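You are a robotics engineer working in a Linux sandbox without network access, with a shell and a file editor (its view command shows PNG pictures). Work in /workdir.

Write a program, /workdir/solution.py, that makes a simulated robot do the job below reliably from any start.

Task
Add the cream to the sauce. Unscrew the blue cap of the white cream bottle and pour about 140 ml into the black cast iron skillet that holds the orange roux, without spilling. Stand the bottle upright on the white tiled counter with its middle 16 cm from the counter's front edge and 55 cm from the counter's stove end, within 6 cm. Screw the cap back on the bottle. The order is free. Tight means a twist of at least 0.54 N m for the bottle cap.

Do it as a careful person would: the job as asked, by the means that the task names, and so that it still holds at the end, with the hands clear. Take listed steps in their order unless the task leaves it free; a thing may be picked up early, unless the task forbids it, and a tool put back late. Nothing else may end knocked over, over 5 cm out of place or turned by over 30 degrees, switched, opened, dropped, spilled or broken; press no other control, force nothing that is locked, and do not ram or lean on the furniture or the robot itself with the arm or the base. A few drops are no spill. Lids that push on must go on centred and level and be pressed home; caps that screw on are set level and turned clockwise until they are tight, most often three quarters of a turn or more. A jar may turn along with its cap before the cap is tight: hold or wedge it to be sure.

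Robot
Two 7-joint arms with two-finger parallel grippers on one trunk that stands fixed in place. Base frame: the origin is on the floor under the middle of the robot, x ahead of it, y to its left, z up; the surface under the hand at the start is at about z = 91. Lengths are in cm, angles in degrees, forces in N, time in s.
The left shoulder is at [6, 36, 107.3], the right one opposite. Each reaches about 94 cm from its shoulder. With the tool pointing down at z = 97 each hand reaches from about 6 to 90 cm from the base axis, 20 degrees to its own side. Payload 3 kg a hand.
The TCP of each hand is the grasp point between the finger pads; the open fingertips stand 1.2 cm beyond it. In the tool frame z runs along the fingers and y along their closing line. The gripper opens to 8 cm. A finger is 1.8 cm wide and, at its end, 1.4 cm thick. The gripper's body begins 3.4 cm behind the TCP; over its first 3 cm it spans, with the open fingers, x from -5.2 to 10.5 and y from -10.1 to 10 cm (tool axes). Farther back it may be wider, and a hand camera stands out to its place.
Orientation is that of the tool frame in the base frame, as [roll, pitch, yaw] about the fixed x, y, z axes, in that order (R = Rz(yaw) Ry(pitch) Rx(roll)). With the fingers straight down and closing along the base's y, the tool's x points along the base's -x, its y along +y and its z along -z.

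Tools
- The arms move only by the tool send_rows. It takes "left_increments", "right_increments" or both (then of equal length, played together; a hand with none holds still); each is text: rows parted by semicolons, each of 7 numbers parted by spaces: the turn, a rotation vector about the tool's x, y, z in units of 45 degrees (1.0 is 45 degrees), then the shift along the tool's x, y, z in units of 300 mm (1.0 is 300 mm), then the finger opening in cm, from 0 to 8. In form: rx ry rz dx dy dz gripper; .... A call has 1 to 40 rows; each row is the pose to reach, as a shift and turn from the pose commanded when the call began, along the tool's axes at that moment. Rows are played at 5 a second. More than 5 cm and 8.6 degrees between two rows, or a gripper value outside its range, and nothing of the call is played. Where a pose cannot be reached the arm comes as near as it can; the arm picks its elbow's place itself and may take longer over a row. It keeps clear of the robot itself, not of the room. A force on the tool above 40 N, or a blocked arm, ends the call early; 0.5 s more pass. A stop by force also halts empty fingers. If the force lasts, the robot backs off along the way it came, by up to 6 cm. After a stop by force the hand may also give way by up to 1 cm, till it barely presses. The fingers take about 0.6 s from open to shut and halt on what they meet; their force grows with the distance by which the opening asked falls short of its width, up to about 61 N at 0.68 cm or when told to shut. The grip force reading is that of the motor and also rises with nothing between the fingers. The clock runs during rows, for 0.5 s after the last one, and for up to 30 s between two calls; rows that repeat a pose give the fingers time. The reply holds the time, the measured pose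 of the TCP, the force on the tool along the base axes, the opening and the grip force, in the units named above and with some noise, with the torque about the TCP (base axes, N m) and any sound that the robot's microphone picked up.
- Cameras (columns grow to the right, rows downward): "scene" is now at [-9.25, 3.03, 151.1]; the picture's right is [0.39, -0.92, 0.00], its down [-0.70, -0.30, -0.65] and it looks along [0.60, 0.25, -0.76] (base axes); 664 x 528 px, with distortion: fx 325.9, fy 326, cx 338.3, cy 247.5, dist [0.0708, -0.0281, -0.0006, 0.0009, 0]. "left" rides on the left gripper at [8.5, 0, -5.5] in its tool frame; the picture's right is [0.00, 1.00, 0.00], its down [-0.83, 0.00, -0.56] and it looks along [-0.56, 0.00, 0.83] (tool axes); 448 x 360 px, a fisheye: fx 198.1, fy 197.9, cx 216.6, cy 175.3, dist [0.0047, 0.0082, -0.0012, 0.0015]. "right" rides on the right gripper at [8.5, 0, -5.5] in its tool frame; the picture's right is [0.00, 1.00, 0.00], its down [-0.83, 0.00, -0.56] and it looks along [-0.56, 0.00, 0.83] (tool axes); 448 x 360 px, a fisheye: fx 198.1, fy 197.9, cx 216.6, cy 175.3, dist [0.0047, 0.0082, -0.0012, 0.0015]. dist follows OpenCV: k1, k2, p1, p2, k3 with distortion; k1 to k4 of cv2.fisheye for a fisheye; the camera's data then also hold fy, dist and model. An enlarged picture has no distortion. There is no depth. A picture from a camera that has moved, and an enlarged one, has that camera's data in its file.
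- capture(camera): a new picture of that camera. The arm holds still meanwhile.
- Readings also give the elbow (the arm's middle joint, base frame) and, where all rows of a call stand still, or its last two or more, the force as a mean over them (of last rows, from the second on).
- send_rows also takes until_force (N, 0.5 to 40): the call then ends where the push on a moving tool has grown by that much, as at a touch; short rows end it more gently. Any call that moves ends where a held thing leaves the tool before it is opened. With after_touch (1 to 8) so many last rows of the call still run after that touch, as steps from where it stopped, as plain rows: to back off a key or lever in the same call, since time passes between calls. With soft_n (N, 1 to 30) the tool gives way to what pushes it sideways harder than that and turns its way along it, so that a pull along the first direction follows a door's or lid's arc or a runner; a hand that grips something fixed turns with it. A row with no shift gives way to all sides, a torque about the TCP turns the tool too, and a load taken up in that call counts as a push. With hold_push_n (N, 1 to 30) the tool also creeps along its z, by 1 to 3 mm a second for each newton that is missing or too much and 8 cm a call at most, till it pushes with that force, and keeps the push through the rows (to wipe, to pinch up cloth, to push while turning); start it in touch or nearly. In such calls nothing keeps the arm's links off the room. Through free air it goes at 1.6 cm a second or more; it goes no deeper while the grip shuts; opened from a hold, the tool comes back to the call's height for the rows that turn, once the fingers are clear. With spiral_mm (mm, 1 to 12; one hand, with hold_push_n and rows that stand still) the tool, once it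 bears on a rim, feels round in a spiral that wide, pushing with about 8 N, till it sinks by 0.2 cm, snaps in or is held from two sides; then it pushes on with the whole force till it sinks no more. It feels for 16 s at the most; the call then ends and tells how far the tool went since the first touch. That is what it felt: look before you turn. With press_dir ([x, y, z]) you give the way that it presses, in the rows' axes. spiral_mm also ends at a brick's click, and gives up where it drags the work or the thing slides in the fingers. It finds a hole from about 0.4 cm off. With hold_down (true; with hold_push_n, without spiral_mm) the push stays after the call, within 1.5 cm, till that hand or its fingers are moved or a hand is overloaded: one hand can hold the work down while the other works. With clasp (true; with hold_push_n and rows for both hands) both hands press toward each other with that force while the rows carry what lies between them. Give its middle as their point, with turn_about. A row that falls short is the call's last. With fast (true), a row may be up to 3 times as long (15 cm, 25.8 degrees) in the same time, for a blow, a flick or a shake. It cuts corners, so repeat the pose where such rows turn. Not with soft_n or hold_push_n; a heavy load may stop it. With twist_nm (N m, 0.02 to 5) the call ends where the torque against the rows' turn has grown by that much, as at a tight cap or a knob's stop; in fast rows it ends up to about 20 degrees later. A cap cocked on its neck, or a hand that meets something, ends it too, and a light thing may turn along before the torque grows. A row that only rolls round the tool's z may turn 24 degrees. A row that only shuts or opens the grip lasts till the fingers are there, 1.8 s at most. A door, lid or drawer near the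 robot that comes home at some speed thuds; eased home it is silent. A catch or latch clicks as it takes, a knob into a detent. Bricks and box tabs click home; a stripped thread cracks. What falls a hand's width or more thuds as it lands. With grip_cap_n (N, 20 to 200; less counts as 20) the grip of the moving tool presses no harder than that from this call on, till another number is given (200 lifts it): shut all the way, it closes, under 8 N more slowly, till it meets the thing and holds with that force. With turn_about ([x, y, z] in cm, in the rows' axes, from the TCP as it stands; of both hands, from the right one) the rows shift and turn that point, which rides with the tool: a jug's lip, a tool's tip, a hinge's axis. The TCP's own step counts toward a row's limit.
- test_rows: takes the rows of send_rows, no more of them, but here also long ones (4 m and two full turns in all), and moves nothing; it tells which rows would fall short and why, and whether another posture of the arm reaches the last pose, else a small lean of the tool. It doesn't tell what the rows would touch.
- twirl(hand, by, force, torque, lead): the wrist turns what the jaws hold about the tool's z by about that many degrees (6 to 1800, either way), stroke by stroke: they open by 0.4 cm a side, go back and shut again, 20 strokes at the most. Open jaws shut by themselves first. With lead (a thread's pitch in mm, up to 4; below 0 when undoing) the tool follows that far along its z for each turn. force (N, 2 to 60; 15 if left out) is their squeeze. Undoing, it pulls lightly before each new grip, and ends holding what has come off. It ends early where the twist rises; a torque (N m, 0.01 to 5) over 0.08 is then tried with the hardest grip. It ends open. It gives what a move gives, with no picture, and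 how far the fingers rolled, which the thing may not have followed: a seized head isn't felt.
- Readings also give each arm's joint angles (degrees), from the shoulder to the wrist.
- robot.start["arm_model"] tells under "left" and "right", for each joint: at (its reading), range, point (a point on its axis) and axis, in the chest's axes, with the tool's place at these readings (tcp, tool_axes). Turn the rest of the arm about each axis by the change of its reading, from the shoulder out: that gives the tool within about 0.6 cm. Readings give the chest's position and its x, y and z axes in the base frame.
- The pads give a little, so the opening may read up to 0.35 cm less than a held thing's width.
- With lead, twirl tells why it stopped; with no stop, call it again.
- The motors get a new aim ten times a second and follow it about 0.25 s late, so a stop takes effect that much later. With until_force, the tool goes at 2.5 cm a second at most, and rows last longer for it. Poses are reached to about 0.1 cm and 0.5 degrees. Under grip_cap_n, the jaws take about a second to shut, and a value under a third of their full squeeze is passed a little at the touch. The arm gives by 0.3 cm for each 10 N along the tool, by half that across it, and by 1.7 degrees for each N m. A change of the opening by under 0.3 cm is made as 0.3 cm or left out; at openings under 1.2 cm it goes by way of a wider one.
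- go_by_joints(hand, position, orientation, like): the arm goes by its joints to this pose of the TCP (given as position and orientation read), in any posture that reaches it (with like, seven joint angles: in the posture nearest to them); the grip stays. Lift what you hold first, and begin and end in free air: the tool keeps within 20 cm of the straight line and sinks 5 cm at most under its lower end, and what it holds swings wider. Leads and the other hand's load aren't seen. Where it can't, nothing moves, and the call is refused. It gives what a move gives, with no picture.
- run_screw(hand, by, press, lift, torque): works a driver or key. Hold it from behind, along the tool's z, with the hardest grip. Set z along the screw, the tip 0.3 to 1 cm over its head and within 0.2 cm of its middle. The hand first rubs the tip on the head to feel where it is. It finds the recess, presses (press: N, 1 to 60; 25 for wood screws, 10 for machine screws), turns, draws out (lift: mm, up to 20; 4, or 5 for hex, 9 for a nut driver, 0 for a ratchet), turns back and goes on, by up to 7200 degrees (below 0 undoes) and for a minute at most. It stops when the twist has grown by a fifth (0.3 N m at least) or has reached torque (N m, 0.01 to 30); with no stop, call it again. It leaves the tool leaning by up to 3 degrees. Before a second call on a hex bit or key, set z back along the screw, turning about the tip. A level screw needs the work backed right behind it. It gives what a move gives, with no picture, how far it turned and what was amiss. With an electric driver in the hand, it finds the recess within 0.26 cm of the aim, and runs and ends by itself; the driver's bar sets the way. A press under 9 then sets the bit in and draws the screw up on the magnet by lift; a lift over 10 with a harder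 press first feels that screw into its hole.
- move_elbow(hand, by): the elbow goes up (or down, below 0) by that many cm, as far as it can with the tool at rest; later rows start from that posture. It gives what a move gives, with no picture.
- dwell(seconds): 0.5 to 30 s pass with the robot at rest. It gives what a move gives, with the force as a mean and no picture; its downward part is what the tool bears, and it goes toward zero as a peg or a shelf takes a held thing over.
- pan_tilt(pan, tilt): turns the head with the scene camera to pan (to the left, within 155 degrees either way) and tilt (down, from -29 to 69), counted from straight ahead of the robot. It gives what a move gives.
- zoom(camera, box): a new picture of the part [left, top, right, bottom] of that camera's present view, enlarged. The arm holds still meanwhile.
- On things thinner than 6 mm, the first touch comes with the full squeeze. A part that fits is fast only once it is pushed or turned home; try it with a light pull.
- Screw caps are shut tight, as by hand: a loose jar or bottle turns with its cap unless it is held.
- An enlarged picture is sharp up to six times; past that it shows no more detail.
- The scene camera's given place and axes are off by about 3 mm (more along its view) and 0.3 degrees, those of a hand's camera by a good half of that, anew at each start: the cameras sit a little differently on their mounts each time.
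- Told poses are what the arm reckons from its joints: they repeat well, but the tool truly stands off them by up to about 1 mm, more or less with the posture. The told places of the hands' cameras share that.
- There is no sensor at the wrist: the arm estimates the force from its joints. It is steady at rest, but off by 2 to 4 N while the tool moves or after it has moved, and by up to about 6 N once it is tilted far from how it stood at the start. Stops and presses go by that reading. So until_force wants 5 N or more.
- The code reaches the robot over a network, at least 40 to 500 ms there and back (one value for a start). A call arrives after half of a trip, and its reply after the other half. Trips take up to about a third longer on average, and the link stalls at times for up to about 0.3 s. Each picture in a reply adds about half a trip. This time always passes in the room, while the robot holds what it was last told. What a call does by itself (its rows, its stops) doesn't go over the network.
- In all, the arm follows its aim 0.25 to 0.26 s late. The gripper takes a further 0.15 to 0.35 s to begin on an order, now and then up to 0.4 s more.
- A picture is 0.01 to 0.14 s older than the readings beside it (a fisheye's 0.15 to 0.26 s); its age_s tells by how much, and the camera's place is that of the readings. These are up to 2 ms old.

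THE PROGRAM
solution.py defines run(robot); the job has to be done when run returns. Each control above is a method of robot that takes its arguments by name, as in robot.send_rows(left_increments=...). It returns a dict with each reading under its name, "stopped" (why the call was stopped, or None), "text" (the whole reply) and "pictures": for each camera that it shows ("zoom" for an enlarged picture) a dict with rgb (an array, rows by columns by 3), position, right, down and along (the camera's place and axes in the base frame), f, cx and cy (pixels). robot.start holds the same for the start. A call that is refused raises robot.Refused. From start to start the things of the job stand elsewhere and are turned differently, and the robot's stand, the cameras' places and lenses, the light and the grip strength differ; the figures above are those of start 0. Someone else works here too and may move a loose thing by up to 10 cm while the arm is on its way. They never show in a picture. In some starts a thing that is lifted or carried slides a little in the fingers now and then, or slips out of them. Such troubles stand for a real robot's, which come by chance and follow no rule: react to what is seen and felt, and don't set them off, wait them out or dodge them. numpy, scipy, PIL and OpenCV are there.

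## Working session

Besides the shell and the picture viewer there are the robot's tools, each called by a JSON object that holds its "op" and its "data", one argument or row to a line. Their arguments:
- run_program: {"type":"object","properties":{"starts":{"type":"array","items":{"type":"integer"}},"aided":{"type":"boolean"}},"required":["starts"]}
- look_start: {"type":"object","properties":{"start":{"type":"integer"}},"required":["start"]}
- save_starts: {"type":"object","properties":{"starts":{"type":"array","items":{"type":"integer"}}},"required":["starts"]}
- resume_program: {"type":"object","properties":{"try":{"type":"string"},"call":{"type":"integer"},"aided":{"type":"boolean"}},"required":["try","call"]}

Start 0 reads:
t: 0.0
left_position: [52.29, 25.03, 127.41]
left_orientation: [180.0, -0.1, 180.0]
left_contact_force: [0.0, 0.0, 0.0]
left_torque: [0.0, 0.0, 0.0]
left_width: 7.99
left_grasp_force: 0.0
left_joint angles: [7.4, -14.1, 5.0, 104.1, 1.2, 90.0, 12.3]
left_elbow: [6.18, 35.19, 139.9]
right_position: [49.17, -19.23, 133.21]
right_orientation: [180.0, 0.0, 180.0]
right_contact_force: [0.0, 0.0, 0.0]
right_torque: [0.0, 0.0, 0.0]
right_width: 7.99
right_grasp_force: 0.0
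right_joint angles: [11.4, -13.4, 8.1, 94.5, 1.9, 98.7, 19.6]
right_elbow: [6.4, -34.71, 139.91]
chest position: [-0.0, 0.0, 107.3]
chest axes: [[1.0, -0.0002, 0.0], [0.0002, 1.0, 0.0], [0.0, 0.0, 1.0]]
head pan, tilt: [23.0, 49.3]
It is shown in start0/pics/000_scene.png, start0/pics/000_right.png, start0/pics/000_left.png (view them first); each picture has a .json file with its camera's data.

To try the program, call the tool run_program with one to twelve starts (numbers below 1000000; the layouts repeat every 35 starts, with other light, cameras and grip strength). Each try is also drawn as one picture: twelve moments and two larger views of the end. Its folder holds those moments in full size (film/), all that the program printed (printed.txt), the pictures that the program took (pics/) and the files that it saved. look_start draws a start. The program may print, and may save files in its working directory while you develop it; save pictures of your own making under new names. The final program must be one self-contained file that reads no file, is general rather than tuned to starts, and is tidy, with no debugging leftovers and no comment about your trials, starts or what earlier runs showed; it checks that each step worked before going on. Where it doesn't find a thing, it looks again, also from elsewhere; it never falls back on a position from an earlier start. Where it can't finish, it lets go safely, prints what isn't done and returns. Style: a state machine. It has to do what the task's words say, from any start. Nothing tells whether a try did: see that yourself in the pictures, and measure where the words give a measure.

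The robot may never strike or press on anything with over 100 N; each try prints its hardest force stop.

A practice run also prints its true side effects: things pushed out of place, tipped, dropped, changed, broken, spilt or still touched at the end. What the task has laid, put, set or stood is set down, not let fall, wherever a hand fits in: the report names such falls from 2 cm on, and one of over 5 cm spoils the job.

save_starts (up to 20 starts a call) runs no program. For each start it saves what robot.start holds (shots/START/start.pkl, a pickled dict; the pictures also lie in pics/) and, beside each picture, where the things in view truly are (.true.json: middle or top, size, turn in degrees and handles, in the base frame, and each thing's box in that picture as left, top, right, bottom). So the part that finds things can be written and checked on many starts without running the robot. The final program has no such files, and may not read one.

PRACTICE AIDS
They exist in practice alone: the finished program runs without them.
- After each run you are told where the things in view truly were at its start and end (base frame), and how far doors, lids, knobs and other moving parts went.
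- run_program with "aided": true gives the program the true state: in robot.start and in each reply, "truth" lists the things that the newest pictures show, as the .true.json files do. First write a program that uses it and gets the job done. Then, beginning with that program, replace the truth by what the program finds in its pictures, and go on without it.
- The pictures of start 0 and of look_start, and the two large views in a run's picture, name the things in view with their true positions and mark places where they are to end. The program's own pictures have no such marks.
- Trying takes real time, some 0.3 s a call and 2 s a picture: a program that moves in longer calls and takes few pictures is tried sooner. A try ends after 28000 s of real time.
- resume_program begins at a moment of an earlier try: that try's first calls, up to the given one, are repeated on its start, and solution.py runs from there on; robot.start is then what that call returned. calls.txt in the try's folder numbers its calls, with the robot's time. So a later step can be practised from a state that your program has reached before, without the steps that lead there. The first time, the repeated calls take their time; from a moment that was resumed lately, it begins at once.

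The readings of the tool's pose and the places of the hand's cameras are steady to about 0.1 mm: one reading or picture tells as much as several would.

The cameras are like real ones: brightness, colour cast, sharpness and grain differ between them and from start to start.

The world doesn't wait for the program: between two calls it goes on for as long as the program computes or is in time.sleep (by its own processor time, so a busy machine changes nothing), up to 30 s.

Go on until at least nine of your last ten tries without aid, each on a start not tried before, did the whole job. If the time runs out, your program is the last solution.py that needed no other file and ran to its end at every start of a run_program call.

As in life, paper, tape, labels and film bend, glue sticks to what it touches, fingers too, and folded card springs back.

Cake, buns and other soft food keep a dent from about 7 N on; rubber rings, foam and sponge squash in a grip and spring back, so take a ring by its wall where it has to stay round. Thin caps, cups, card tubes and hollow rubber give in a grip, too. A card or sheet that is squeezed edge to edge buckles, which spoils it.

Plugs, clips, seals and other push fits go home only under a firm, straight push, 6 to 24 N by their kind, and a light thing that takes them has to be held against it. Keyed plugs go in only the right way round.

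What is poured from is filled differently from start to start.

```bash
cd /workdir; ls -laR . | head -50; cat start0/pics/*.json; nproc; free -g; python3 -V
```

```text
.:
total 16
drwxr-xr-x  4 agent agent 4096 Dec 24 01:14 .
drwxr-xr-x 22 root  root  4096 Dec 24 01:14 ..
drwxr-xr-x  2 agent agent 4096 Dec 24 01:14 pics
drwxr-xr-x  3 agent agent 4096 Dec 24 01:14 start0

./pics:
total 8
drwxr-xr-x 2 agent agent 4096 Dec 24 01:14 .
drwxr-xr-x 4 agent agent 4096 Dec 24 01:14 ..

./start0:
total 12
drwxr-xr-x 3 agent agent 4096 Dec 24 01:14 .
drwxr-xr-x 4 agent agent 4096 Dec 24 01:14 ..
drwxr-xr-x 2 agent agent 4096 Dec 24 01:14 pics

./start0/pics:
total 1032
drwxr-xr-x 2 agent agent   4096 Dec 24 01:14 .
drwxr-xr-x 3 agent agent   4096 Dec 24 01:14 ..
-rw-r--r-- 1 agent agent    268 Jan  1  1970 000_left.json
-rw-r--r-- 1 agent agent 246894 Jan  1  1970 000_left.png
-rw-r--r-- 1 agent agent    269 Jan  1  1970 000_right.json
-rw-r--r-- 1 agent agent 222517 Jan  1  1970 000_right.png
-rw-r--r-- 1 agent agent    271 Jan  1  1970 000_scene.json
-rw-r--r-- 1 agent agent 560392 Jan  1  1970 000_scene.png
{"position": [43.78, 24.99, 132.89], "right": [0.0003, 1.0, 0.0009], "down": [0.8257, -0.0008, 0.5641], "along": [0.5641, 0.0006, -0.8257], "f": 198.1, "cx": 216.6, "cy": 175.3, "fy": 197.9, "dist": [0.0047, 0.0082, -0.0012, 0.0015], "model": "fisheye", "age_s": 0.22}{"position": [40.54, -19.2, 138.73], "right": [0.0006, 1.0, 0.0008], "down": [0.8252, -0.0009, 0.5649], "along": [0.5649, 0.0003, -0.8252], "f": 198.1, "cx": 216.6, "cy": 175.3, "fy": 197.9, "dist": [0.0047, 0.0082, -0.0012, 0.0015], "model": "fisheye", "age_s": 0.158}{"position": [-9.25, 3.03, 151.1], "right": [0.3899, -0.9208, 0.0], "down": [-0.698, -0.2956, -0.6522], "along": [0.6006, 0.2543, -0.758], "f":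 325.9, "cx": 338.3, "cy": 247.5, "fy": 326.0, "dist": [0.0708, -0.0281, -0.0006, 0.0009, 0], "model": "radial", "age_s": 0.028}2
               total        used        free      shared  buff/cache   available
Mem:               3           0           3           0           0           3
Swap:              0           0           0
Python 3.13.15
```

View /workdir/start0/pics/000_scene.png

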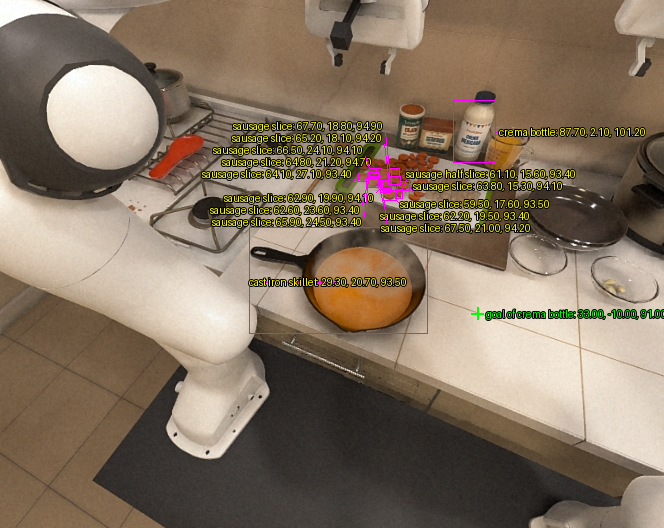

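View /workdir/start0/pics/000_right.png

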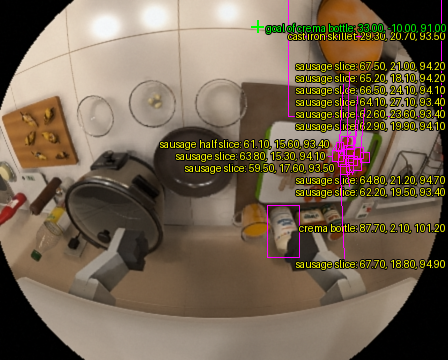

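View /workdir/start0/pics/000_left.png

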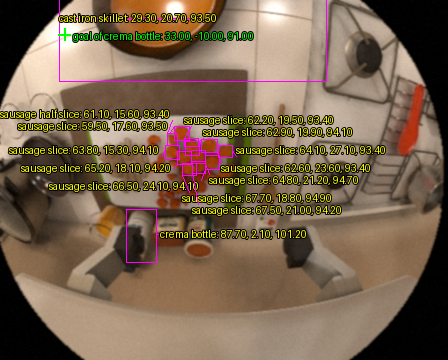

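{"op": "save_starts", "data": {
  "starts": [0,1,2,3,4,5,6,7,8,9,10,11,12,13,14,15,16,17,18,19]
}}

```text
shots/0: start.pkl, pics/000_scene.true.json, pics/000_right.true.json, pics/000_left.true.json
shots/1: start.pkl, pics/000_scene.true.json, pics/000_right.true.json, pics/000_left.true.json
shots/2: start.pkl, pics/000_scene.true.json, pics/000_right.true.json, pics/000_left.true.json
shots/3: start.pkl, pics/000_scene.true.json, pics/000_right.true.json, pics/000_left.true.json
shots/4: start.pkl, pics/000_scene.true.json, pics/000_right.true.json, pics/000_left.true.json
shots/5: start.pkl, pics/000_scene.true.json, pics/000_right.true.json, pics/000_left.true.json
shots/6: start.pkl, pics/000_scene.true.json, pics/000_right.true.json, pics/000_left.true.json
shots/7: start.pkl, pics/000_scene.true.json, pics/000_right.true.json, pics/000_left.true.json
shots/8: start.pkl, pics/000_scene.true.json, pics/000_right.true.json, pics/000_left.true.json
shots/9: start.pkl, pics/000_scene.true.json, pics/000_right.true.json, pics/000_left.true.json
shots/10: start.pkl, pics/000_scene.true.json, pics/000_right.true.json, pics/000_left.true.json
shots/11: start.pkl, pics/000_scene.true.json, pics/000_right.true.json, pics/000_left.true.json
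shots/12: start.pkl, pics/000_scene.true.json, pics/000_right.true.json, pics/000_left.true.json
shots/13: start.pkl, pics/000_scene.true.json, pics/000_right.true.json, pics/000_left.true.json
shots/14: start.pkl, pics/000_scene.true.json, pics/000_right.true.json, pics/000_left.true.json
shots/15: start.pkl, pics/000_scene.true.json, pics/000_right.true.json, pics/000_left.true.json
shots/16: start.pkl, pics/000_scene.true.json, pics/000_right.true.json, pics/000_left.true.json
shots/17: start.pkl, pics/000_scene.true.json, pics/000_right.true.json, pics/000_left.true.json
shots/18: start.pkl, pics/000_scene.true.json, pics/000_right.true.json, pics/000_left.true.json
shots/19: start.pkl, pics/000_scene.true.json, pics/000_right.true.json, pics/000_left.true.json
```

{"op": "save_starts", "data": {
  "starts": [20,21,22,23,24,25,26,27,28,29,30,31,32,33,34]
}}

```text
shots/20: start.pkl, pics/000_scene.true.json, pics/000_right.true.json, pics/000_left.true.json
shots/21: start.pkl, pics/000_scene.true.json, pics/000_right.true.json, pics/000_left.true.json
shots/22: start.pkl, pics/000_scene.true.json, pics/000_right.true.json, pics/000_left.true.json
shots/23: start.pkl, pics/000_scene.true.json, pics/000_right.true.json, pics/000_left.true.json
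shots/24: start.pkl, pics/000_scene.true.json, pics/000_right.true.json, pics/000_left.true.json
shots/25: start.pkl, pics/000_scene.true.json, pics/000_right.true.json, pics/000_left.true.json
shots/26: start.pkl, pics/000_scene.true.json, pics/000_right.true.json, pics/000_left.true.json
shots/27: start.pkl, pics/000_scene.true.json, pics/000_right.true.json, pics/000_left.true.json
shots/28: start.pkl, pics/000_scene.true.json, pics/000_right.true.json, pics/000_left.true.json
shots/29: start.pkl, pics/000_scene.true.json, pics/000_right.true.json, pics/000_left.true.json
shots/30: start.pkl, pics/000_scene.true.json, pics/000_right.true.json, pics/000_left.true.json
shots/31: start.pkl, pics/000_scene.true.json, pics/000_right.true.json, pics/000_left.true.json
shots/32: start.pkl, pics/000_scene.true.json, pics/000_right.true.json, pics/000_left.true.json
shots/33: start.pkl, pics/000_scene.true.json, pics/000_right.true.json, pics/000_left.true.json
shots/34: start.pkl, pics/000_scene.true.json, pics/000_right.true.json, pics/000_left.true.json
```

```bash
cd /workdir; ls shots/0 shots/0/pics; cat shots/0/pics/000_scene.true.json; echo; python3 -c "
import pickle
d=pickle.load(open('shots/0/start.pkl','rb'))
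for k,v in d.items():
    if k=='pictures':
        for c,p in v.items(): print(c,{a:(b.shape if a=='rgb' else b) for a,b in p.items()})
    else: print(k,':',v)
"; pip list 2>/dev/null
```

```text
shots/0:
pics
start.pkl

shots/0/pics:
000_left.json
000_left.png
000_left.true.json
000_right.json
000_right.png
000_right.true.json
000_scene.json
000_scene.png
000_scene.true.json
{"time_s": 0.0, "things": [{"name": "crema bottle", "centre": [87.7, 2.1, 101.2], "size": [7.5, 7.5, 18.1], "yaw": -86.0, "tilt": 0, "foot_top_z": [92.2, 110.3], "box": [453, 100, 495, 162]}, {"name": "cast iron skillet", "centre": [29.3, 20.7, 93.5], "size": [38.6, 25.4, 5.0], "yaw": 98.0, "tilt": 0, "foot_top_z": [91.0, 96.0], "handles": [[27.6, 33.7, 95.1]], "box": [249, 227, 427, 333]}, {"name": "front counter", "top": [30.0, -37.0, 91.0], "size": [124.0, 23.0], "yaw": -90.0}, {"name": "sausage slice", "centre": [64.8, 21.2, 94.7], "size": [3.1, 2.9, 0.6], "yaw": -47.0, "tilt": 4, "foot_top_z": [94.3, 95.2], "box": [378, 173, 389, 181]}, {"name": "sausage slice", "centre": [62.9, 19.9, 94.1], "size": [3.2, 3.0, 0.6], "yaw": -156.0, "tilt": 2, "foot_top_z": [93.7, 94.5], "box": [380, 180, 391, 188]}, {"name": "sausage slice", "centre": [59.5, 17.6, 93.5], "size": [3.4, 3.4, 0.8], "yaw": -23.0, "tilt": 0, "foot_top_z": [93.1, 93.9], "box": [383, 190, 396, 200]}, {"name": "sausage slice", "centre": [62.6, 23.6, 93.4], "size": [3.5, 3.3, 0.7], "yaw": 111.0, "tilt": 0, "foot_top_z": [93.1, 93.8], "box": [366, 178, 378, 187]}, {"name": "sausage slice", "centre": [62.2, 19.5, 93.4], "size": [3.1, 3.1, 0.7], "yaw": 44.0, "tilt": 0, "foot_top_z": [93.1, 93.8], "box": [380, 185, 391, 192]}, {"name": "sausage slice", "centre": [64.1, 27.1, 93.4], "size": [2.9, 3.1, 0.7], "yaw": -173.0, "tilt": 0, "foot_top_z":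 [93.1, 93.8], "box": [358, 173, 368, 181]}, {"name": "sausage slice", "centre": [66.5, 24.1, 94.1], "size": [3.2, 3.4, 0.7], "yaw": 70.0, "tilt": 2, "foot_top_z": [93.7, 94.6], "box": [369, 168, 381, 176]}, {"name": "sausage half slice", "centre": [61.1, 15.6, 93.4], "size": [1.7, 3.0, 0.7], "yaw": 100.0, "tilt": 0, "foot_top_z": [93.1, 93.8], "box": [395, 189, 402, 198]}, {"name": "sausage slice", "centre": [65.2, 18.1, 94.2], "size": [3.2, 3.0, 0.7], "yaw": -64.0, "tilt": 1, "foot_top_z": [93.8, 94.5], "box": [388, 176, 400, 184]}, {"name": "sausage slice", "centre": [67.7, 18.8, 94.9], "size": [3.1, 2.9, 0.7], "yaw": -114.0, "tilt": 4, "foot_top_z": [94.4, 95.4], "box": [389, 168, 399, 176]}, {"name": "sausage slice", "centre": [63.8, 15.3, 94.1], "size": [3.0, 3.2, 0.7], "yaw": 3.0, "tilt": 0, "foot_top_z": [93.8, 94.5], "box": [397, 181, 409, 190]}, {"name": "sausage slice", "centre": [65.9, 24.5, 93.4], "size": [3.4, 3.1, 0.7], "yaw": -148.0, "tilt": 0, "foot_top_z": [93.1, 93.8], "box": [368, 172, 378, 179]}, {"name": "sausage slice", "centre": [67.5, 21.0, 94.2], "size": [3.1, 3.1, 0.7], "yaw": 162.0, "tilt": 2, "foot_top_z": [93.7, 94.6], "box": [381, 169, 391, 177]}]}
stopped : None
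text : t: 0.0
left_position: [52.29, 25.03, 127.41]
left_orientation: [180.0, -0.1, 180.0]
left_contact_force: [0.0, 0.0, 0.0]
left_torque: [0.0, 0.0, 0.0]
left_width: 7.99
left_grasp_force: 0.0
left_joint angles: [7.4, -14.1, 5.0, 104.1, 1.2, 90.0, 12.3]
left_elbow: [6.18, 35.19, 139.9]
right_position: [49.17, -19.23, 133.21]
right_orientation: [180.0, 0.0, 180.0]
right_contact_force: [0.0, 0.0, 0.0]
right_torque: [0.0, 0.0, 0.0]
right_width: 7.99
right_grasp_force: 0.0
right_joint angles: [11.4, -13.4, 8.1, 94.5, 1.9, 98.7, 19.6]
right_elbow: [6.4, -34.71, 139.91]
chest position: [-0.0, 0.0, 107.3]
chest axes: [[1.0, -0.0002, 0.0], [0.0002, 1.0, 0.0], [0.0, 0.0, 1.0]]
head pan, tilt: [23.0, 49.3]
t : 0.0
left_position : [52.29, 25.03, 127.41]
left_orientation : [180.0, -0.1, 180.0]
left_contact_force : [0.0, 0.0, 0.0]
left_torque : [0.0, 0.0, 0.0]
left_width : 7.99
left_grasp_force : 0.0
left_joint angles : [7.4, -14.1, 5.0, 104.1, 1.2, 90.0, 12.3]
left_elbow : [6.18, 35.19, 139.9]
right_position : [49.17, -19.23, 133.21]
right_orientation : [180.0, 0.0, 180.0]
right_contact_force : [0.0, 0.0, 0.0]
right_torque : [0.0, 0.0, 0.0]
right_width : 7.99
right_grasp_force : 0.0
right_joint angles : [11.4, -13.4, 8.1, 94.5, 1.9, 98.7, 19.6]
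right_elbow : [6.4, -34.71, 139.91]
chest position : [-0.0, 0.0, 107.3]
chest axes : [[1.0, -0.0002, 0.0], [0.0002, 1.0, 0.0], [0.0, 0.0, 1.0]]
head pan, tilt : [23.0, 49.3]
scene {'position': array([ -9.25,   3.03, 151.1 ]), 'right': array([ 0.3899, -0.9208,  0.    ]), 'down': array([-0.698 , -0.2956, -0.6522]), 'along': array([ 0.6006,  0.2543, -0.758 ]), 'f': 325.9, 'cx': 338.3, 'cy': 247.5, 'fy': 326.0, 'dist': array([ 0.0708, -0.0281, -0.0006,  0.0009,  0.    ]), 'model': 'radial', 'age_s': 0.028, 'rgb': (528, 664, 3)}
right {'position': array([ 40.54, -19.2 , 138.73]), 'right': array([6.e-04, 1.e+00, 8.e-04]), 'down': array([ 0.8252, -0.0009,  0.5649]), 'along': array([ 5.649e-01,  3.000e-04, -8.252e-01]), 'f': 198.1, 'cx': 216.6, 'cy': 175.3, 'fy': 197.9, 'dist': array([ 0.0047,  0.0082, -0.0012,  0.0015]), 'model': 'fisheye', 'age_s': 0.158, 'rgb': (360, 448, 3)}
left {'position': array([ 43.78,  24.99, 132.89]), 'right': array([3.e-04, 1.e+00, 9.e-04]), 'down': array([ 8.257e-01, -8.000e-04,  5.641e-01]), 'along': array([ 5.641e-01,  6.000e-04, -8.257e-01]), 'f': 198.1, 'cx': 216.6, 'cy': 175.3, 'fy': 197.9, 'dist': array([ 0.0047,  0.0082, -0.0012,  0.0015]), 'model': 'fisheye', 'age_s': 0.22, 'rgb': (360, 448, 3)}
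arm_model : {'left': {'at': [7.41, -14.05, 5.04, 104.1, 1.19, 89.96, 12.28], 'range': [[-164.0, 164.0], [-99.0, 99.0], [-164.0, 164.0], [6.0, 174.0], [-164.0, 164.0], [-33.0, 179.0], [-209.0, 119.0]], 'point': [[6.0, 36.0, 0.0], [6.0, 36.0, 0.0], [-1.61, 36.99, 30.65], [6.2, 35.24, 32.65], [43.7, 26.89, 40.83], [43.7, 26.89, 40.83], [52.29, 25.02, 30.12]], 'axis': [[0.0, 0.0, -1.0], [0.1289, 0.9917, 0.0], [0.2408, -0.0313, -0.9701], [0.213, 0.9768, 0.0213], [-0.9771, 0.213, 0.0018], [0.213, 0.9771, 0.0005], [0.0009, -0.0007, 1.0]], 'slides': [False, False, False, False, False, False, False], 'tcp': [52.28, 25.03, 20.12], 'tool_axes': [[-1.0, 0.0003, 0.0009], [0.0003, 1.0, 0.0007], [-0.0009, 0.0007, -1.0]]}, 'right': {'at': [11.37, -13.37, 8.12, 94.53, 1.93, 98.69, 19.59], 'range': [[-164.0, 164.0], [-99.0, 99.0], [-164.0, 164.0], [6.0, 174.0], [-164.0, 164.0], [-33.0, 179.0], [-209.0, 119.0]], 'point': [[6.0, -36.0, 0.0], [6.0, -36.0, 0.0], [-1.16, -37.44, 30.74], [6.4, -34.73, 32.63], [40.9, -22.18, 46.59], [40.9, -22.18, 46.59], [49.19, -19.22, 35.89]], 'axis': [[0.0, 0.0, 1.0], [-0.1972, 0.9804, 0.0], [-0.2266, -0.0456, 0.9729], [-0.33, 0.9434, -0.0327], [0.9314, 0.331, 0.1512], [-0.335, 0.9422, 0.0007], [-0.0002, 0.0007, -1.0]], 'slides': [False, False, False, False, False, False, False], 'tcp': [49.19, -19.22, 25.89], 'tool_axes': [[-1.0, 0.0002, 0.0002], [0.0002, 1.0, 0.0007], [-0.0002, 0.0007, -1.0]]}}
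```

```bash
cd /workdir; python3 -c "
import pickle,json
for s in range(35):
    d=pickle.load(open(f'shots/{s}/start.pkl','rb'))
    T={}
    for c in ['scene','left','right']:
        for t in json.load(open(f'shots/{s}/pics/000_{c}.true.json'))['things']:
            if 'sausage' not in t['name']: T.setdefault(t['name'],t)
    b=T.get('crema bottle',{});k=T.get('cast iron skillet',{});f=T.get('front counter',{})
    print(s,'B',b.get('centre'),b.get('size'),b.get('yaw'),b.get('foot_top_z'),'| S',k.get('centre'),k.get('yaw'),k.get('size'),'| C',f.get('top'),f.get('yaw'),f.get('size'),[n for n in T if n not in('crema bottle','cast iron skillet','front counter')], d['head pan, tilt'], d['chest position'])
"; python3 -c "import cv2,scipy,numpy;print(cv2.__version__,scipy.__version__,numpy.__version__)"; python3 -c "import matplotlib"
```

```text
0 B [87.7, 2.1, 101.2] [7.5, 7.5, 18.1] -86.0 [92.2, 110.3] | S [29.3, 20.7, 93.5] 98.0 [38.6, 25.4, 5.0] | C [30.0, -37.0, 91.0] -90.0 [124.0, 23.0] [] [23.0, 49.3] [-0.0, 0.0, 107.3]
1 B [92.6, -2.9, 101.2] [7.5, 7.5, 18.1] -86.0 [92.2, 110.3] | S [32.7, 18.2, 93.5] 91.0 [38.6, 25.4, 5.0] | C [35.0, -42.0, 91.0] -90.0 [124.0, 23.0] ['prep bowl', 'garlic clove', 'pasta bowl', 'shrimp piece'] [19.0, 46.1] [0.0, 0.0, 107.29]
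2 B [92.6, -2.9, 101.2] [7.5, 7.5, 18.1] -86.0 [92.2, 110.3] | S [34.5, 12.4, 93.5] 88.0 [38.6, 25.4, 5.0] | C [35.0, -42.0, 91.0] -90.0 [124.0, 23.0] [] [10.9, 40.9] [-0.01, -0.0, 107.29]
3 B [87.6, 2.1, 101.2] [7.5, 7.5, 18.1] -86.0 [92.2, 110.3] | S [29.5, 15.9, 93.5] -83.0 [38.6, 25.4, 5.0] | C [30.0, -37.0, 91.0] -90.0 [124.0, 23.0] ['dish cupboard light button', 'prep bowl', 'pasta bowl', 'shrimp piece', 'garlic clove'] [22.1, 47.9] [0.01, 0.02, 107.28]
4 B [92.6, -7.9, 101.2] [7.5, 7.5, 18.1] -86.0 [92.2, 110.3] | S [33.9, 9.3, 93.5] 92.0 [38.6, 25.4, 5.0] | C [35.0, -47.0, 91.0] -90.0 [124.0, 23.0] ['prep bowl', 'garlic clove', 'pasta bowl', 'shrimp piece'] [0.9, 44.7] [0.0, -0.01, 107.29]
5 B [92.6, -2.9, 101.2] [7.5, 7.5, 18.1] -86.0 [92.2, 110.3] | S [35.9, 11.7, 93.5] -92.0 [38.6, 25.4, 5.0] | C [35.0, -42.0, 91.0] -90.0 [124.0, 23.0] ['prep bowl'] [4.2, 39.8] [0.0, -0.01, 107.29]
6 B [92.6, 7.1, 101.2] [7.5, 7.5, 18.1] -86.0 [92.2, 110.3] | S [33.3, 20.8, 93.5] 85.0 [38.6, 25.4, 5.0] | C [35.0, -32.0, 91.0] -90.0 [124.0, 23.0] ['prep bowl'] [18.3, 45.9] [-0.01, 0.0, 107.3]
7 B [92.6, 2.1, 101.2] [7.5, 7.5, 18.1] -86.0 [92.2, 110.3] | S [35.6, 25.7, 93.5] 94.0 [38.6, 25.4, 5.0] | C [35.0, -37.0, 91.0] -90.0 [124.0, 23.0] ['prep bowl', 'garlic clove', 'pasta bowl', 'cooker dial'] [11.6, 48.2] [0.01, -0.01, 107.3]
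8 B [92.6, -2.9, 101.2] [7.5, 7.5, 18.1] -86.0 [92.2, 110.3] | S [31.1, 14.1, 93.5] 89.0 [38.6, 25.4, 5.0] | C [35.0, -42.0, 91.0] -90.0 [124.0, 23.0] ['dish cupboard light button', 'prep bowl', 'pasta bowl', 'glass lid', 'garlic clove', 'cooker dial', 'shrimp piece'] [22.7, 49.9] [0.0, -0.01, 107.29]
9 B [87.6, 2.1, 101.2] [7.5, 7.5, 18.1] -86.0 [92.2, 110.3] | S [26.8, 16.5, 93.5] 89.0 [38.6, 25.4, 5.0] | C [30.0, -37.0, 91.0] -90.0 [124.0, 23.0] [] [24.8, 48.0] [0.0, -0.0, 107.3]
10 B [92.6, -2.9, 101.2] [7.5, 7.5, 18.1] -86.0 [92.2, 110.3] | S [32.5, 18.1, 93.5] 86.0 [38.6, 25.4, 5.0] | C [35.0, -42.0, 91.0] -90.0 [124.0, 23.0] ['prep bowl'] [13.7, 47.0] [0.01, -0.02, 107.31]
11 B [92.6, -2.9, 101.2] [7.5, 7.5, 18.1] -86.0 [92.2, 110.3] | S [33.4, 19.0, 93.5] 88.0 [38.6, 25.4, 5.0] | C [35.0, -42.0, 91.0] -90.0 [124.0, 23.0] ['prep bowl', 'garlic clove', 'pasta bowl'] [16.2, 42.7] [0.0, 0.0, 107.29]
12 B [92.6, -2.9, 101.2] [7.5, 7.5, 18.1] -86.0 [92.2, 110.3] | S [32.8, 12.6, 93.5] -88.0 [38.6, 25.4, 5.0] | C [35.0, -42.0, 91.0] -90.0 [124.0, 23.0] ['prep bowl', 'garlic clove', 'shrimp piece', 'pasta bowl'] [5.8, 43.9] [0.01, -0.01, 107.32]
13 B [92.6, -7.9, 101.2] [7.5, 7.5, 18.1] -86.0 [92.2, 110.3] | S [34.6, 15.9, 93.5] 96.0 [38.6, 25.4, 5.0] | C [35.0, -47.0, 91.0] -90.0 [124.0, 23.0] ['prep bowl', 'garlic clove', 'pasta bowl'] [14.6, 48.5] [-0.01, 0.0, 107.3]
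14 B [92.6, -2.9, 101.2] [7.5, 7.5, 18.1] -86.0 [92.2, 110.3] | S [34.2, 21.7, 93.5] 96.0 [38.6, 25.4, 5.0] | C [35.0, -42.0, 91.0] -90.0 [124.0, 23.0] ['prep bowl', 'garlic clove', 'pasta bowl', 'shrimp piece'] [20.3, 45.9] [0.01, 0.02, 107.31]
15 B [92.6, -7.9, 101.2] [7.5, 7.5, 18.1] -86.0 [92.2, 110.3] | S [34.7, 15.6, 93.5] 98.0 [38.6, 25.4, 5.0] | C [35.0, -47.0, 91.0] -90.0 [124.0, 23.0] ['prep bowl', 'garlic clove'] [8.8, 43.8] [0.0, 0.01, 107.31]
16 B [92.6, -2.9, 101.2] [7.5, 7.5, 18.1] -86.0 [92.2, 110.3] | S [33.2, 13.0, 93.5] 95.0 [38.6, 25.4, 5.0] | C [35.0, -42.0, 91.0] -90.0 [124.0, 23.0] ['prep bowl', 'pasta bowl', 'garlic clove'] [16.0, 45.3] [-0.0, 0.01, 107.32]
17 B [92.6, -7.9, 101.2] [7.5, 7.5, 18.1] -86.0 [92.2, 110.3] | S [35.4, 6.6, 93.5] 89.0 [38.6, 25.4, 5.0] | C [35.0, -47.0, 91.0] -90.0 [124.0, 23.0] [] [12.5, 48.8] [0.01, -0.01, 107.28]
18 B [92.6, -2.9, 101.2] [7.5, 7.5, 18.1] -86.0 [92.2, 110.3] | S [32.6, 12.0, 93.5] 83.0 [38.6, 25.4, 5.0] | C [35.0, -42.0, 91.0] -90.0 [124.0, 23.0] ['prep bowl', 'garlic clove'] [20.8, 50.4] [-0.0, 0.0, 107.29]
19 B [92.6, -2.9, 101.2] [7.5, 7.5, 18.1] -86.0 [92.2, 110.3] | S [35.0, 21.2, 93.5] 94.0 [38.6, 25.4, 5.0] | C [35.0, -42.0, 91.0] -90.0 [124.0, 23.0] ['prep bowl'] [17.1, 49.5] [0.0, -0.0, 107.3]
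20 B [92.6, -2.9, 101.2] [7.5, 7.5, 18.1] -86.0 [92.2, 110.3] | S [32.0, 13.5, 93.5] 87.0 [38.6, 25.4, 5.0] | C [35.0, -42.0, 91.0] -90.0 [124.0, 23.0] ['prep bowl', 'garlic clove', 'pasta bowl', 'cooker dial'] [21.4, 49.0] [0.0, 0.0, 107.3]
21 B [92.6, -2.9, 101.2] [7.5, 7.5, 18.1] -86.0 [92.2, 110.3] | S [35.5, 11.1, 93.5] -93.0 [38.6, 25.4, 5.0] | C [35.0, -42.0, 91.0] -90.0 [124.0, 23.0] ['prep bowl', 'garlic clove', 'pasta bowl'] [12.5, 44.2] [-0.02, -0.01, 107.3]
22 B [92.7, 2.1, 101.2] [7.5, 7.5, 18.1] -86.0 [92.2, 110.3] | S [35.3, 20.6, 93.5] -88.0 [38.6, 25.4, 5.0] | C [35.0, -37.0, 91.0] -90.0 [124.0, 23.0] ['dish cupboard light button', 'prep bowl', 'pasta bowl', 'garlic clove'] [26.7, 48.5] [0.0, -0.01, 107.3]
23 B [92.6, -7.9, 101.2] [7.5, 7.5, 18.1] -86.0 [92.2, 110.3] | S [36.5, 13.4, 93.5] 90.0 [38.6, 25.4, 5.0] | C [35.0, -47.0, 91.0] -90.0 [124.0, 23.0] ['prep bowl'] [11.2, 49.1] [-0.01, -0.01, 107.3]
24 B [92.6, -2.9, 101.2] [7.5, 7.5, 18.1] -86.0 [92.2, 110.3] | S [36.1, 22.7, 93.5] 87.0 [38.6, 25.4, 5.0] | C [35.0, -42.0, 91.0] -90.0 [124.0, 23.0] ['prep bowl', 'garlic clove'] [11.1, 41.0] [0.0, 0.0, 107.3]
25 B [92.6, -2.9, 101.2] [7.5, 7.5, 18.1] -86.0 [92.2, 110.3] | S [32.0, 19.7, 93.5] 94.0 [38.6, 25.4, 5.0] | C [35.0, -42.0, 91.0] -90.0 [124.0, 23.0] [] [19.5, 46.1] [0.0, -0.01, 107.28]
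26 B [92.6, -12.9, 101.2] [7.5, 7.5, 18.1] -86.0 [92.2, 110.3] | S [36.5, 8.4, 93.5] 90.0 [38.6, 25.4, 5.0] | C [35.0, -52.0, 91.0] -90.0 [124.0, 23.0] [] [3.9, 41.9] [-0.01, -0.02, 107.3]
27 B [92.6, -2.9, 101.2] [7.5, 7.5, 18.1] -86.0 [92.2, 110.3] | S [36.5, 18.4, 93.5] 90.0 [38.6, 25.4, 5.0] | C [35.0, -42.0, 91.0] -90.0 [124.0, 23.0] ['prep bowl', 'shrimp piece'] [5.5, 38.6] [-0.01, 0.0, 107.3]
28 B [92.6, -2.9, 101.2] [7.5, 7.5, 18.1] -86.0 [92.2, 110.3] | S [36.5, 18.4, 93.5] 90.0 [38.6, 25.4, 5.0] | C [35.0, -42.0, 91.0] -90.0 [124.0, 23.0] ['prep bowl'] [17.2, 48.8] [-0.0, 0.0, 107.31]
29 B [92.6, -2.9, 101.2] [7.5, 7.5, 18.1] -86.0 [92.2, 110.3] | S [36.5, 18.4, 93.5] 90.0 [38.6, 25.4, 5.0] | C [35.0, -42.0, 91.0] -90.0 [124.0, 23.0] [] [16.9, 45.4] [-0.0, 0.0, 107.3]
30 B [92.6, -2.9, 101.2] [7.5, 7.5, 18.1] -86.0 [92.2, 110.3] | S [36.5, 18.4, 93.5] 90.0 [38.6, 25.4, 5.0] | C [35.0, -42.0, 91.0] -90.0 [124.0, 23.0] ['prep bowl'] [14.1, 41.4] [-0.01, -0.0, 107.31]
31 B [92.6, -2.9, 101.2] [7.5, 7.5, 18.1] -86.0 [92.2, 110.3] | S [36.5, 18.4, 93.5] 90.0 [38.6, 25.4, 5.0] | C [35.0, -42.0, 91.0] -90.0 [124.0, 23.0] [] [19.1, 48.0] [-0.01, -0.01, 107.29]
32 B [92.6, -12.9, 101.2] [7.5, 7.5, 18.1] -86.0 [92.2, 110.3] | S [36.5, 8.4, 93.5] 90.0 [38.6, 25.4, 5.0] | C [35.0, -52.0, 91.0] -90.0 [124.0, 23.0] ['prep bowl', 'garlic clove', 'pasta bowl', 'cooker dial', 'glass lid', 'shrimp piece'] [7.0, 38.8] [-0.0, 0.01, 107.3]
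33 B [92.6, -2.9, 101.2] [7.5, 7.5, 18.1] -86.0 [92.2, 110.3] | S [36.5, 18.4, 93.5] 90.0 [38.6, 25.4, 5.0] | C [35.0, -42.0, 91.0] -90.0 [124.0, 23.0] ['dish cupboard light button', 'prep bowl', 'pasta bowl', 'garlic clove'] [19.8, 43.0] [0.01, 0.01, 107.29]
34 B [92.6, -2.9, 101.2] [7.5, 7.5, 18.1] -86.0 [92.2, 110.3] | S [36.5, 18.4, 93.5] 90.0 [38.6, 25.4, 5.0] | C [35.0, -42.0, 91.0] -90.0 [124.0, 23.0] ['prep bowl', 'shrimp piece', 'garlic clove', 'pasta bowl'] [7.8, 41.5] [0.02, -0.01, 107.29]
4.12.0 1.16.1 2.3.5Traceback (most recent call last):
  File "<string>", line 1, in <module>
    import matplotlib
ModuleNotFoundError: No module named 'matplotlib'
```

```bash
cd /workdir; mkdir -p tmp; python3 -c "
import pickle,json,numpy as np
from PIL import Image
for g in range(0,36,6):
    ims=[]
    for s in range(g,min(g+6,35)):
        d=pickle.load(open(f'shots/{s}/start.pkl','rb'))
        ims.append(d['pictures']['scene']['rgb'])
    H=max(i.shape[0] for i in ims);W=max(i.shape[1] for i in ims)
    print([i.shape for i in ims])
    M=np.zeros((2*H,3*W,3),np.uint8)
    for i,im in enumerate(ims): M[(i//3)*H:(i//3)*H+im.shape[0],(i%3)*W:(i%3)*W+im.shape[1]]=im
    Image.fromarray(M).save(f'tmp/m{g}.png')
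"
```

```text
[(528, 664, 3), (528, 664, 3), (528, 664, 3), (528, 664, 3), (528, 664, 3), (528, 664, 3)]
[(528, 664, 3), (528, 664, 3), (528, 664, 3), (528, 664, 3), (528, 664, 3), (528, 664, 3)]
[(528, 664, 3), (528, 664, 3), (528, 664, 3), (528, 664, 3), (528, 664, 3), (528, 664, 3)]
[(528, 664, 3), (528, 664, 3), (528, 664, 3), (528, 664, 3), (528, 664, 3), (528, 664, 3)]
[(528, 664, 3), (528, 664, 3), (528, 664, 3), (528, 664, 3), (528, 664, 3), (528, 664, 3)]
[(528, 664, 3), (528, 664, 3), (528, 664, 3), (528, 664, 3), (528, 664, 3)]
```

View /workdir/tmp/m0.png

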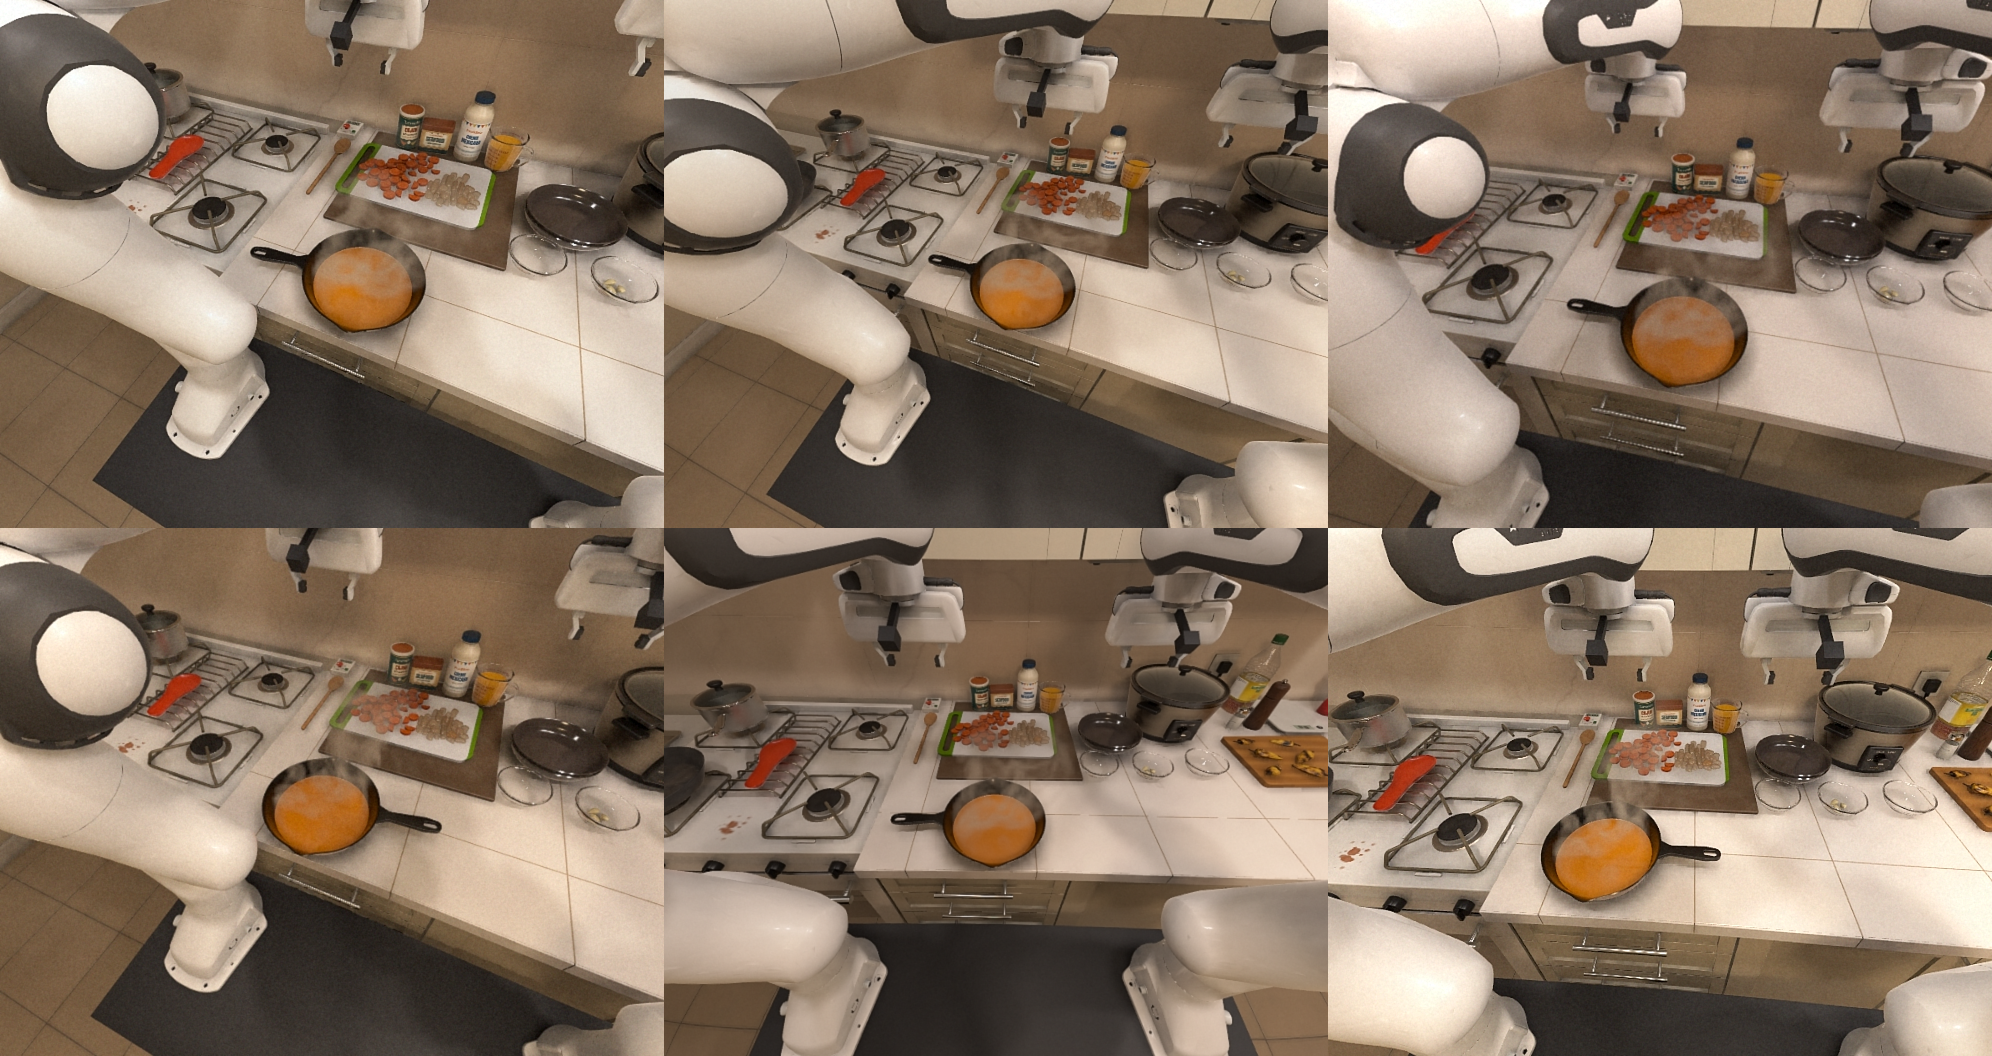

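```bash
cd /workdir; cat > solution.py <<'EOF'
import numpy as np, json, os, time
def proj(p, P):
    d=np.array(P)-p['position']; x=d@p['right']/(d@p['along']); y=d@p['down']/(d@p['along'])
    k=p['dist']; r2=x*x+y*y; s=1+k[0]*r2+k[1]*r2*r2
    return p['cx']+p['f']*x*s, p['cy']+p['fy']*y*s
def run(robot):
    print(os.getcwd(), [a for a in dir(robot) if not a.startswith('_')])
    s=robot.start
    print(s.keys())
    print([t for t in s['truth'] if 'sausage' not in t['name']] if isinstance(s['truth'],list) else s['truth'])
    r=robot.pan_tilt(pan=0,tilt=40)
    print(r['text'], r.keys(), r['pictures'].keys())
    r=robot.capture(camera='scene')
    print(r['text'], r.keys())
    p=r['pictures']['scene']
    u,v=proj(p,[87.7,2.1,101.2])
    r=robot.zoom(camera='scene',box=[int(u-55),int(v-44),int(u+55),int(v+44)])
    print(r['text'], {k:(v.shape if k=='rgb' else v) for k,v in r['pictures']['zoom'].items()})
    r=robot.pan_tilt(pan=0,tilt=5)
    r=robot.capture(camera='scene')
    for i in range(3):
        r=robot.dwell(seconds=2)
        print(r['text'])
    r=robot.send_rows(right_increments='0 0 0 0 0 0.05 8')
    print(r['text'], r['pictures'].keys(), r.keys())
    r=robot.test_rows(right_increments='0 0 0 0 0 0.05 8; 0 0 0 -2 0 0 8')
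    print(r)
EOF
```

```text
(no output)
```

{"op": "run_program", "data": {
  "starts": [0],
  "aided": true
}}

```text
start 0: the program ran to its end; ended at 13 s after 10 calls; force stops 0; side effects: none; picture: runs/003_start0/film.png
truly, at the start (base frame, cm): crema bottle middle [87.7, 2.1, 101.2], turned -86.0 degrees; cast iron skillet middle [29.3, 20.7, 93.5], turned 98.0 degrees; front counter top [30.0, -37.0, 91.0], turned -90.0 degrees; sausage slice middle [64.8, 21.2, 94.7], turned -47.0 degrees; sausage slice middle [62.9, 19.9, 94.1], turned -156.0 degrees; sausage slice middle [59.5, 17.6, 93.5], turned -23.0 degrees; sausage slice middle [62.6, 23.6, 93.4], turned 111.0 degrees; sausage slice middle [62.2, 19.5, 93.4], turned 44.0 degrees; sausage slice middle [64.1, 27.1, 93.4], turned -173.0 degrees; sausage slice middle [66.5, 24.1, 94.1], turned 70.0 degrees; sausage half slice middle [61.1, 15.6, 93.4], turned 100.0 degrees; sausage slice middle [65.2, 18.1, 94.2], turned -64.0 degrees; sausage slice middle [67.7, 18.8, 94.9], turned -114.0 degrees; sausage slice middle [63.8, 15.3, 94.1], turned 3.0 degrees; sausage slice middle [65.9, 24.5, 93.4], turned -148.0 degrees; sausage slice middle [67.5, 21.0, 94.2], turned 162.0 degrees
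truly, at the end (base frame, cm): crema bottle middle [87.7, 2.1, 101.2], turned -86.0 degrees; cast iron skillet middle [29.3, 20.7, 93.5], turned 98.0 degrees; front counter top [30.0, -37.0, 91.0], turned -90.0 degrees; sausage slice middle [64.8, 21.2, 94.7], turned -47.0 degrees; sausage slice middle [62.9, 19.9, 94.1], turned -156.0 degrees; sausage slice middle [59.5, 17.6, 93.5], turned -23.0 degrees; sausage slice middle [62.6, 23.6, 93.4], turned 111.0 degrees; sausage slice middle [62.2, 19.5, 93.4], turned 44.0 degrees; sausage slice middle [64.1, 27.1, 93.4], turned -173.0 degrees; sausage slice middle [66.5, 24.1, 94.1], turned 70.0 degrees; sausage half slice middle [61.1, 15.6, 93.4], turned 100.0 degrees; sausage slice middle [65.2, 18.1, 94.2], turned -64.0 degrees; sausage slice middle [67.7, 18.8, 94.9], turned -114.0 degrees; sausage slice middle [63.8, 15.3, 94.1], turned 3.0 degrees; sausage slice middle [65.9, 24.5, 93.4], turned -148.0 degrees; sausage slice middle [67.5, 21.0, 94.2], turned 162.0 degrees
ext': 'right hand would fall short: row 2 (row 2: the arm is stretched; short by 39.7 cm and 0.0 degrees; no clear posture reaches the last pose from here)', 'right hand would fall short': 'row 2 (row 2: the arm is stretched; short by 39.7 cm and 0.0 degrees; no clear posture reaches the last pose from here)', 'truth': [{'name': 'crema bottle', 'centre': [87.7, 2.1, 101.2], 'size': [7.5, 7.5, 18.1], 'yaw': -86.0, 'tilt': 0, 'foot_top_z': [92.2, 110.3]}, {'name': 'cast iron skillet', 'centre': [29.3, 20.7, 93.5], 'size': [38.6, 25.4, 5.0], 'yaw': 98.0, 'tilt': 0, 'foot_top_z': [91.0, 96.0], 'handles': [[27.6, 33.7, 95.1]]}, {'name': 'front counter', 'top': [30.0, -37.0, 91.0], 'size': [124.0, 23.0], 'yaw': -90.0}, {'name': 'sausage slice', 'centre':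 [64.8, 21.2, 94.7], 'size': [3.1, 2.9, 0.6], 'yaw': -47.0, 'tilt': 4, 'foot_top_z': [94.3, 95.2]}, {'name': 'sausage slice', 'centre': [62.9, 19.9, 94.1], 'size': [3.2, 3.0, 0.6], 'yaw': -156.0, 'tilt': 2, 'foot_top_z': [93.7, 94.5]}, {'name': 'sausage slice', 'centre': [59.5, 17.6, 93.5], 'size': [3.4, 3.4, 0.8], 'yaw': -23.0, 'tilt': 0, 'foot_top_z': [93.1, 93.9]}, {'name': 'sausage slice', 'centre': [62.6, 23.6, 93.4], 'size': [3.5, 3.3, 0.7], 'yaw': 111.0, 'tilt': 0, 'foot_top_z': [93.1, 93.8]}, {'name': 'sausage slice', 'centre': [62.2, 19.5, 93.4], 'size': [3.1, 3.1, 0.7], 'yaw': 44.0, 'tilt': 0, 'foot_top_z': [93.1, 93.8]}, {'name': 'sausage slice', 'centre': [64.1, 27.1, 93.4], 'size': [2.9, 3.1, 0.7], 'yaw': -173.0, 'tilt': 0, 'foot_top_z': [93.1, 93.8]}, {'name': 'sausage slice', 'centre': [66.5, 24.1, 94.1], 'size': [3.2, 3.4, 0.7], 'yaw': 70.0, 'tilt': 2, 'foot_top_z': [93.7, 94.6]}, {'name': 'sausage half slice', 'centre': [61.1, 15.6, 93.4], 'size': [1.7, 3.0, 0.7], 'yaw': 100.0, 'tilt': 0, 'foot_top_z': [93.1, 93.8]}, {'name': 'sausage slice', 'centre': [65.2, 18.1, 94.2], 'size': [3.2, 3.0, 0.7], 'yaw': -64.0, 'tilt': 1, 'foot_top_z': [93.8, 94.5]}, {'name': 'sausage slice', 'centre': [67.7, 18.8, 94.9], 'size': [3.1, 2.9, 0.7], 'yaw': -114.0, 'tilt': 4, 'foot_top_z': [94.4, 95.4]}, {'name': 'sausage slice', 'centre': [63.8, 15.3, 94.1], 'size': [3.0, 3.2, 0.7], 'yaw': 3.0, 'tilt': 0, 'foot_top_z': [93.8, 94.5]}, {'name': 'sausage slice', 'centre': [65.9, 24.5, 93.4], 'size': [3.4, 3.1, 0.7], 'yaw': -148.0, 'tilt': 0, 'foot_top_z': [93.1, 93.8]}, {'name': 'sausage slice', 'centre': [67.5, 21.0, 94.2], 'size': [3.1, 3.1, 0.7], 'yaw': 162.0, 'tilt': 2, 'foot_top_z': [93.7, 94.6]}], 'pictures': {}}
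```

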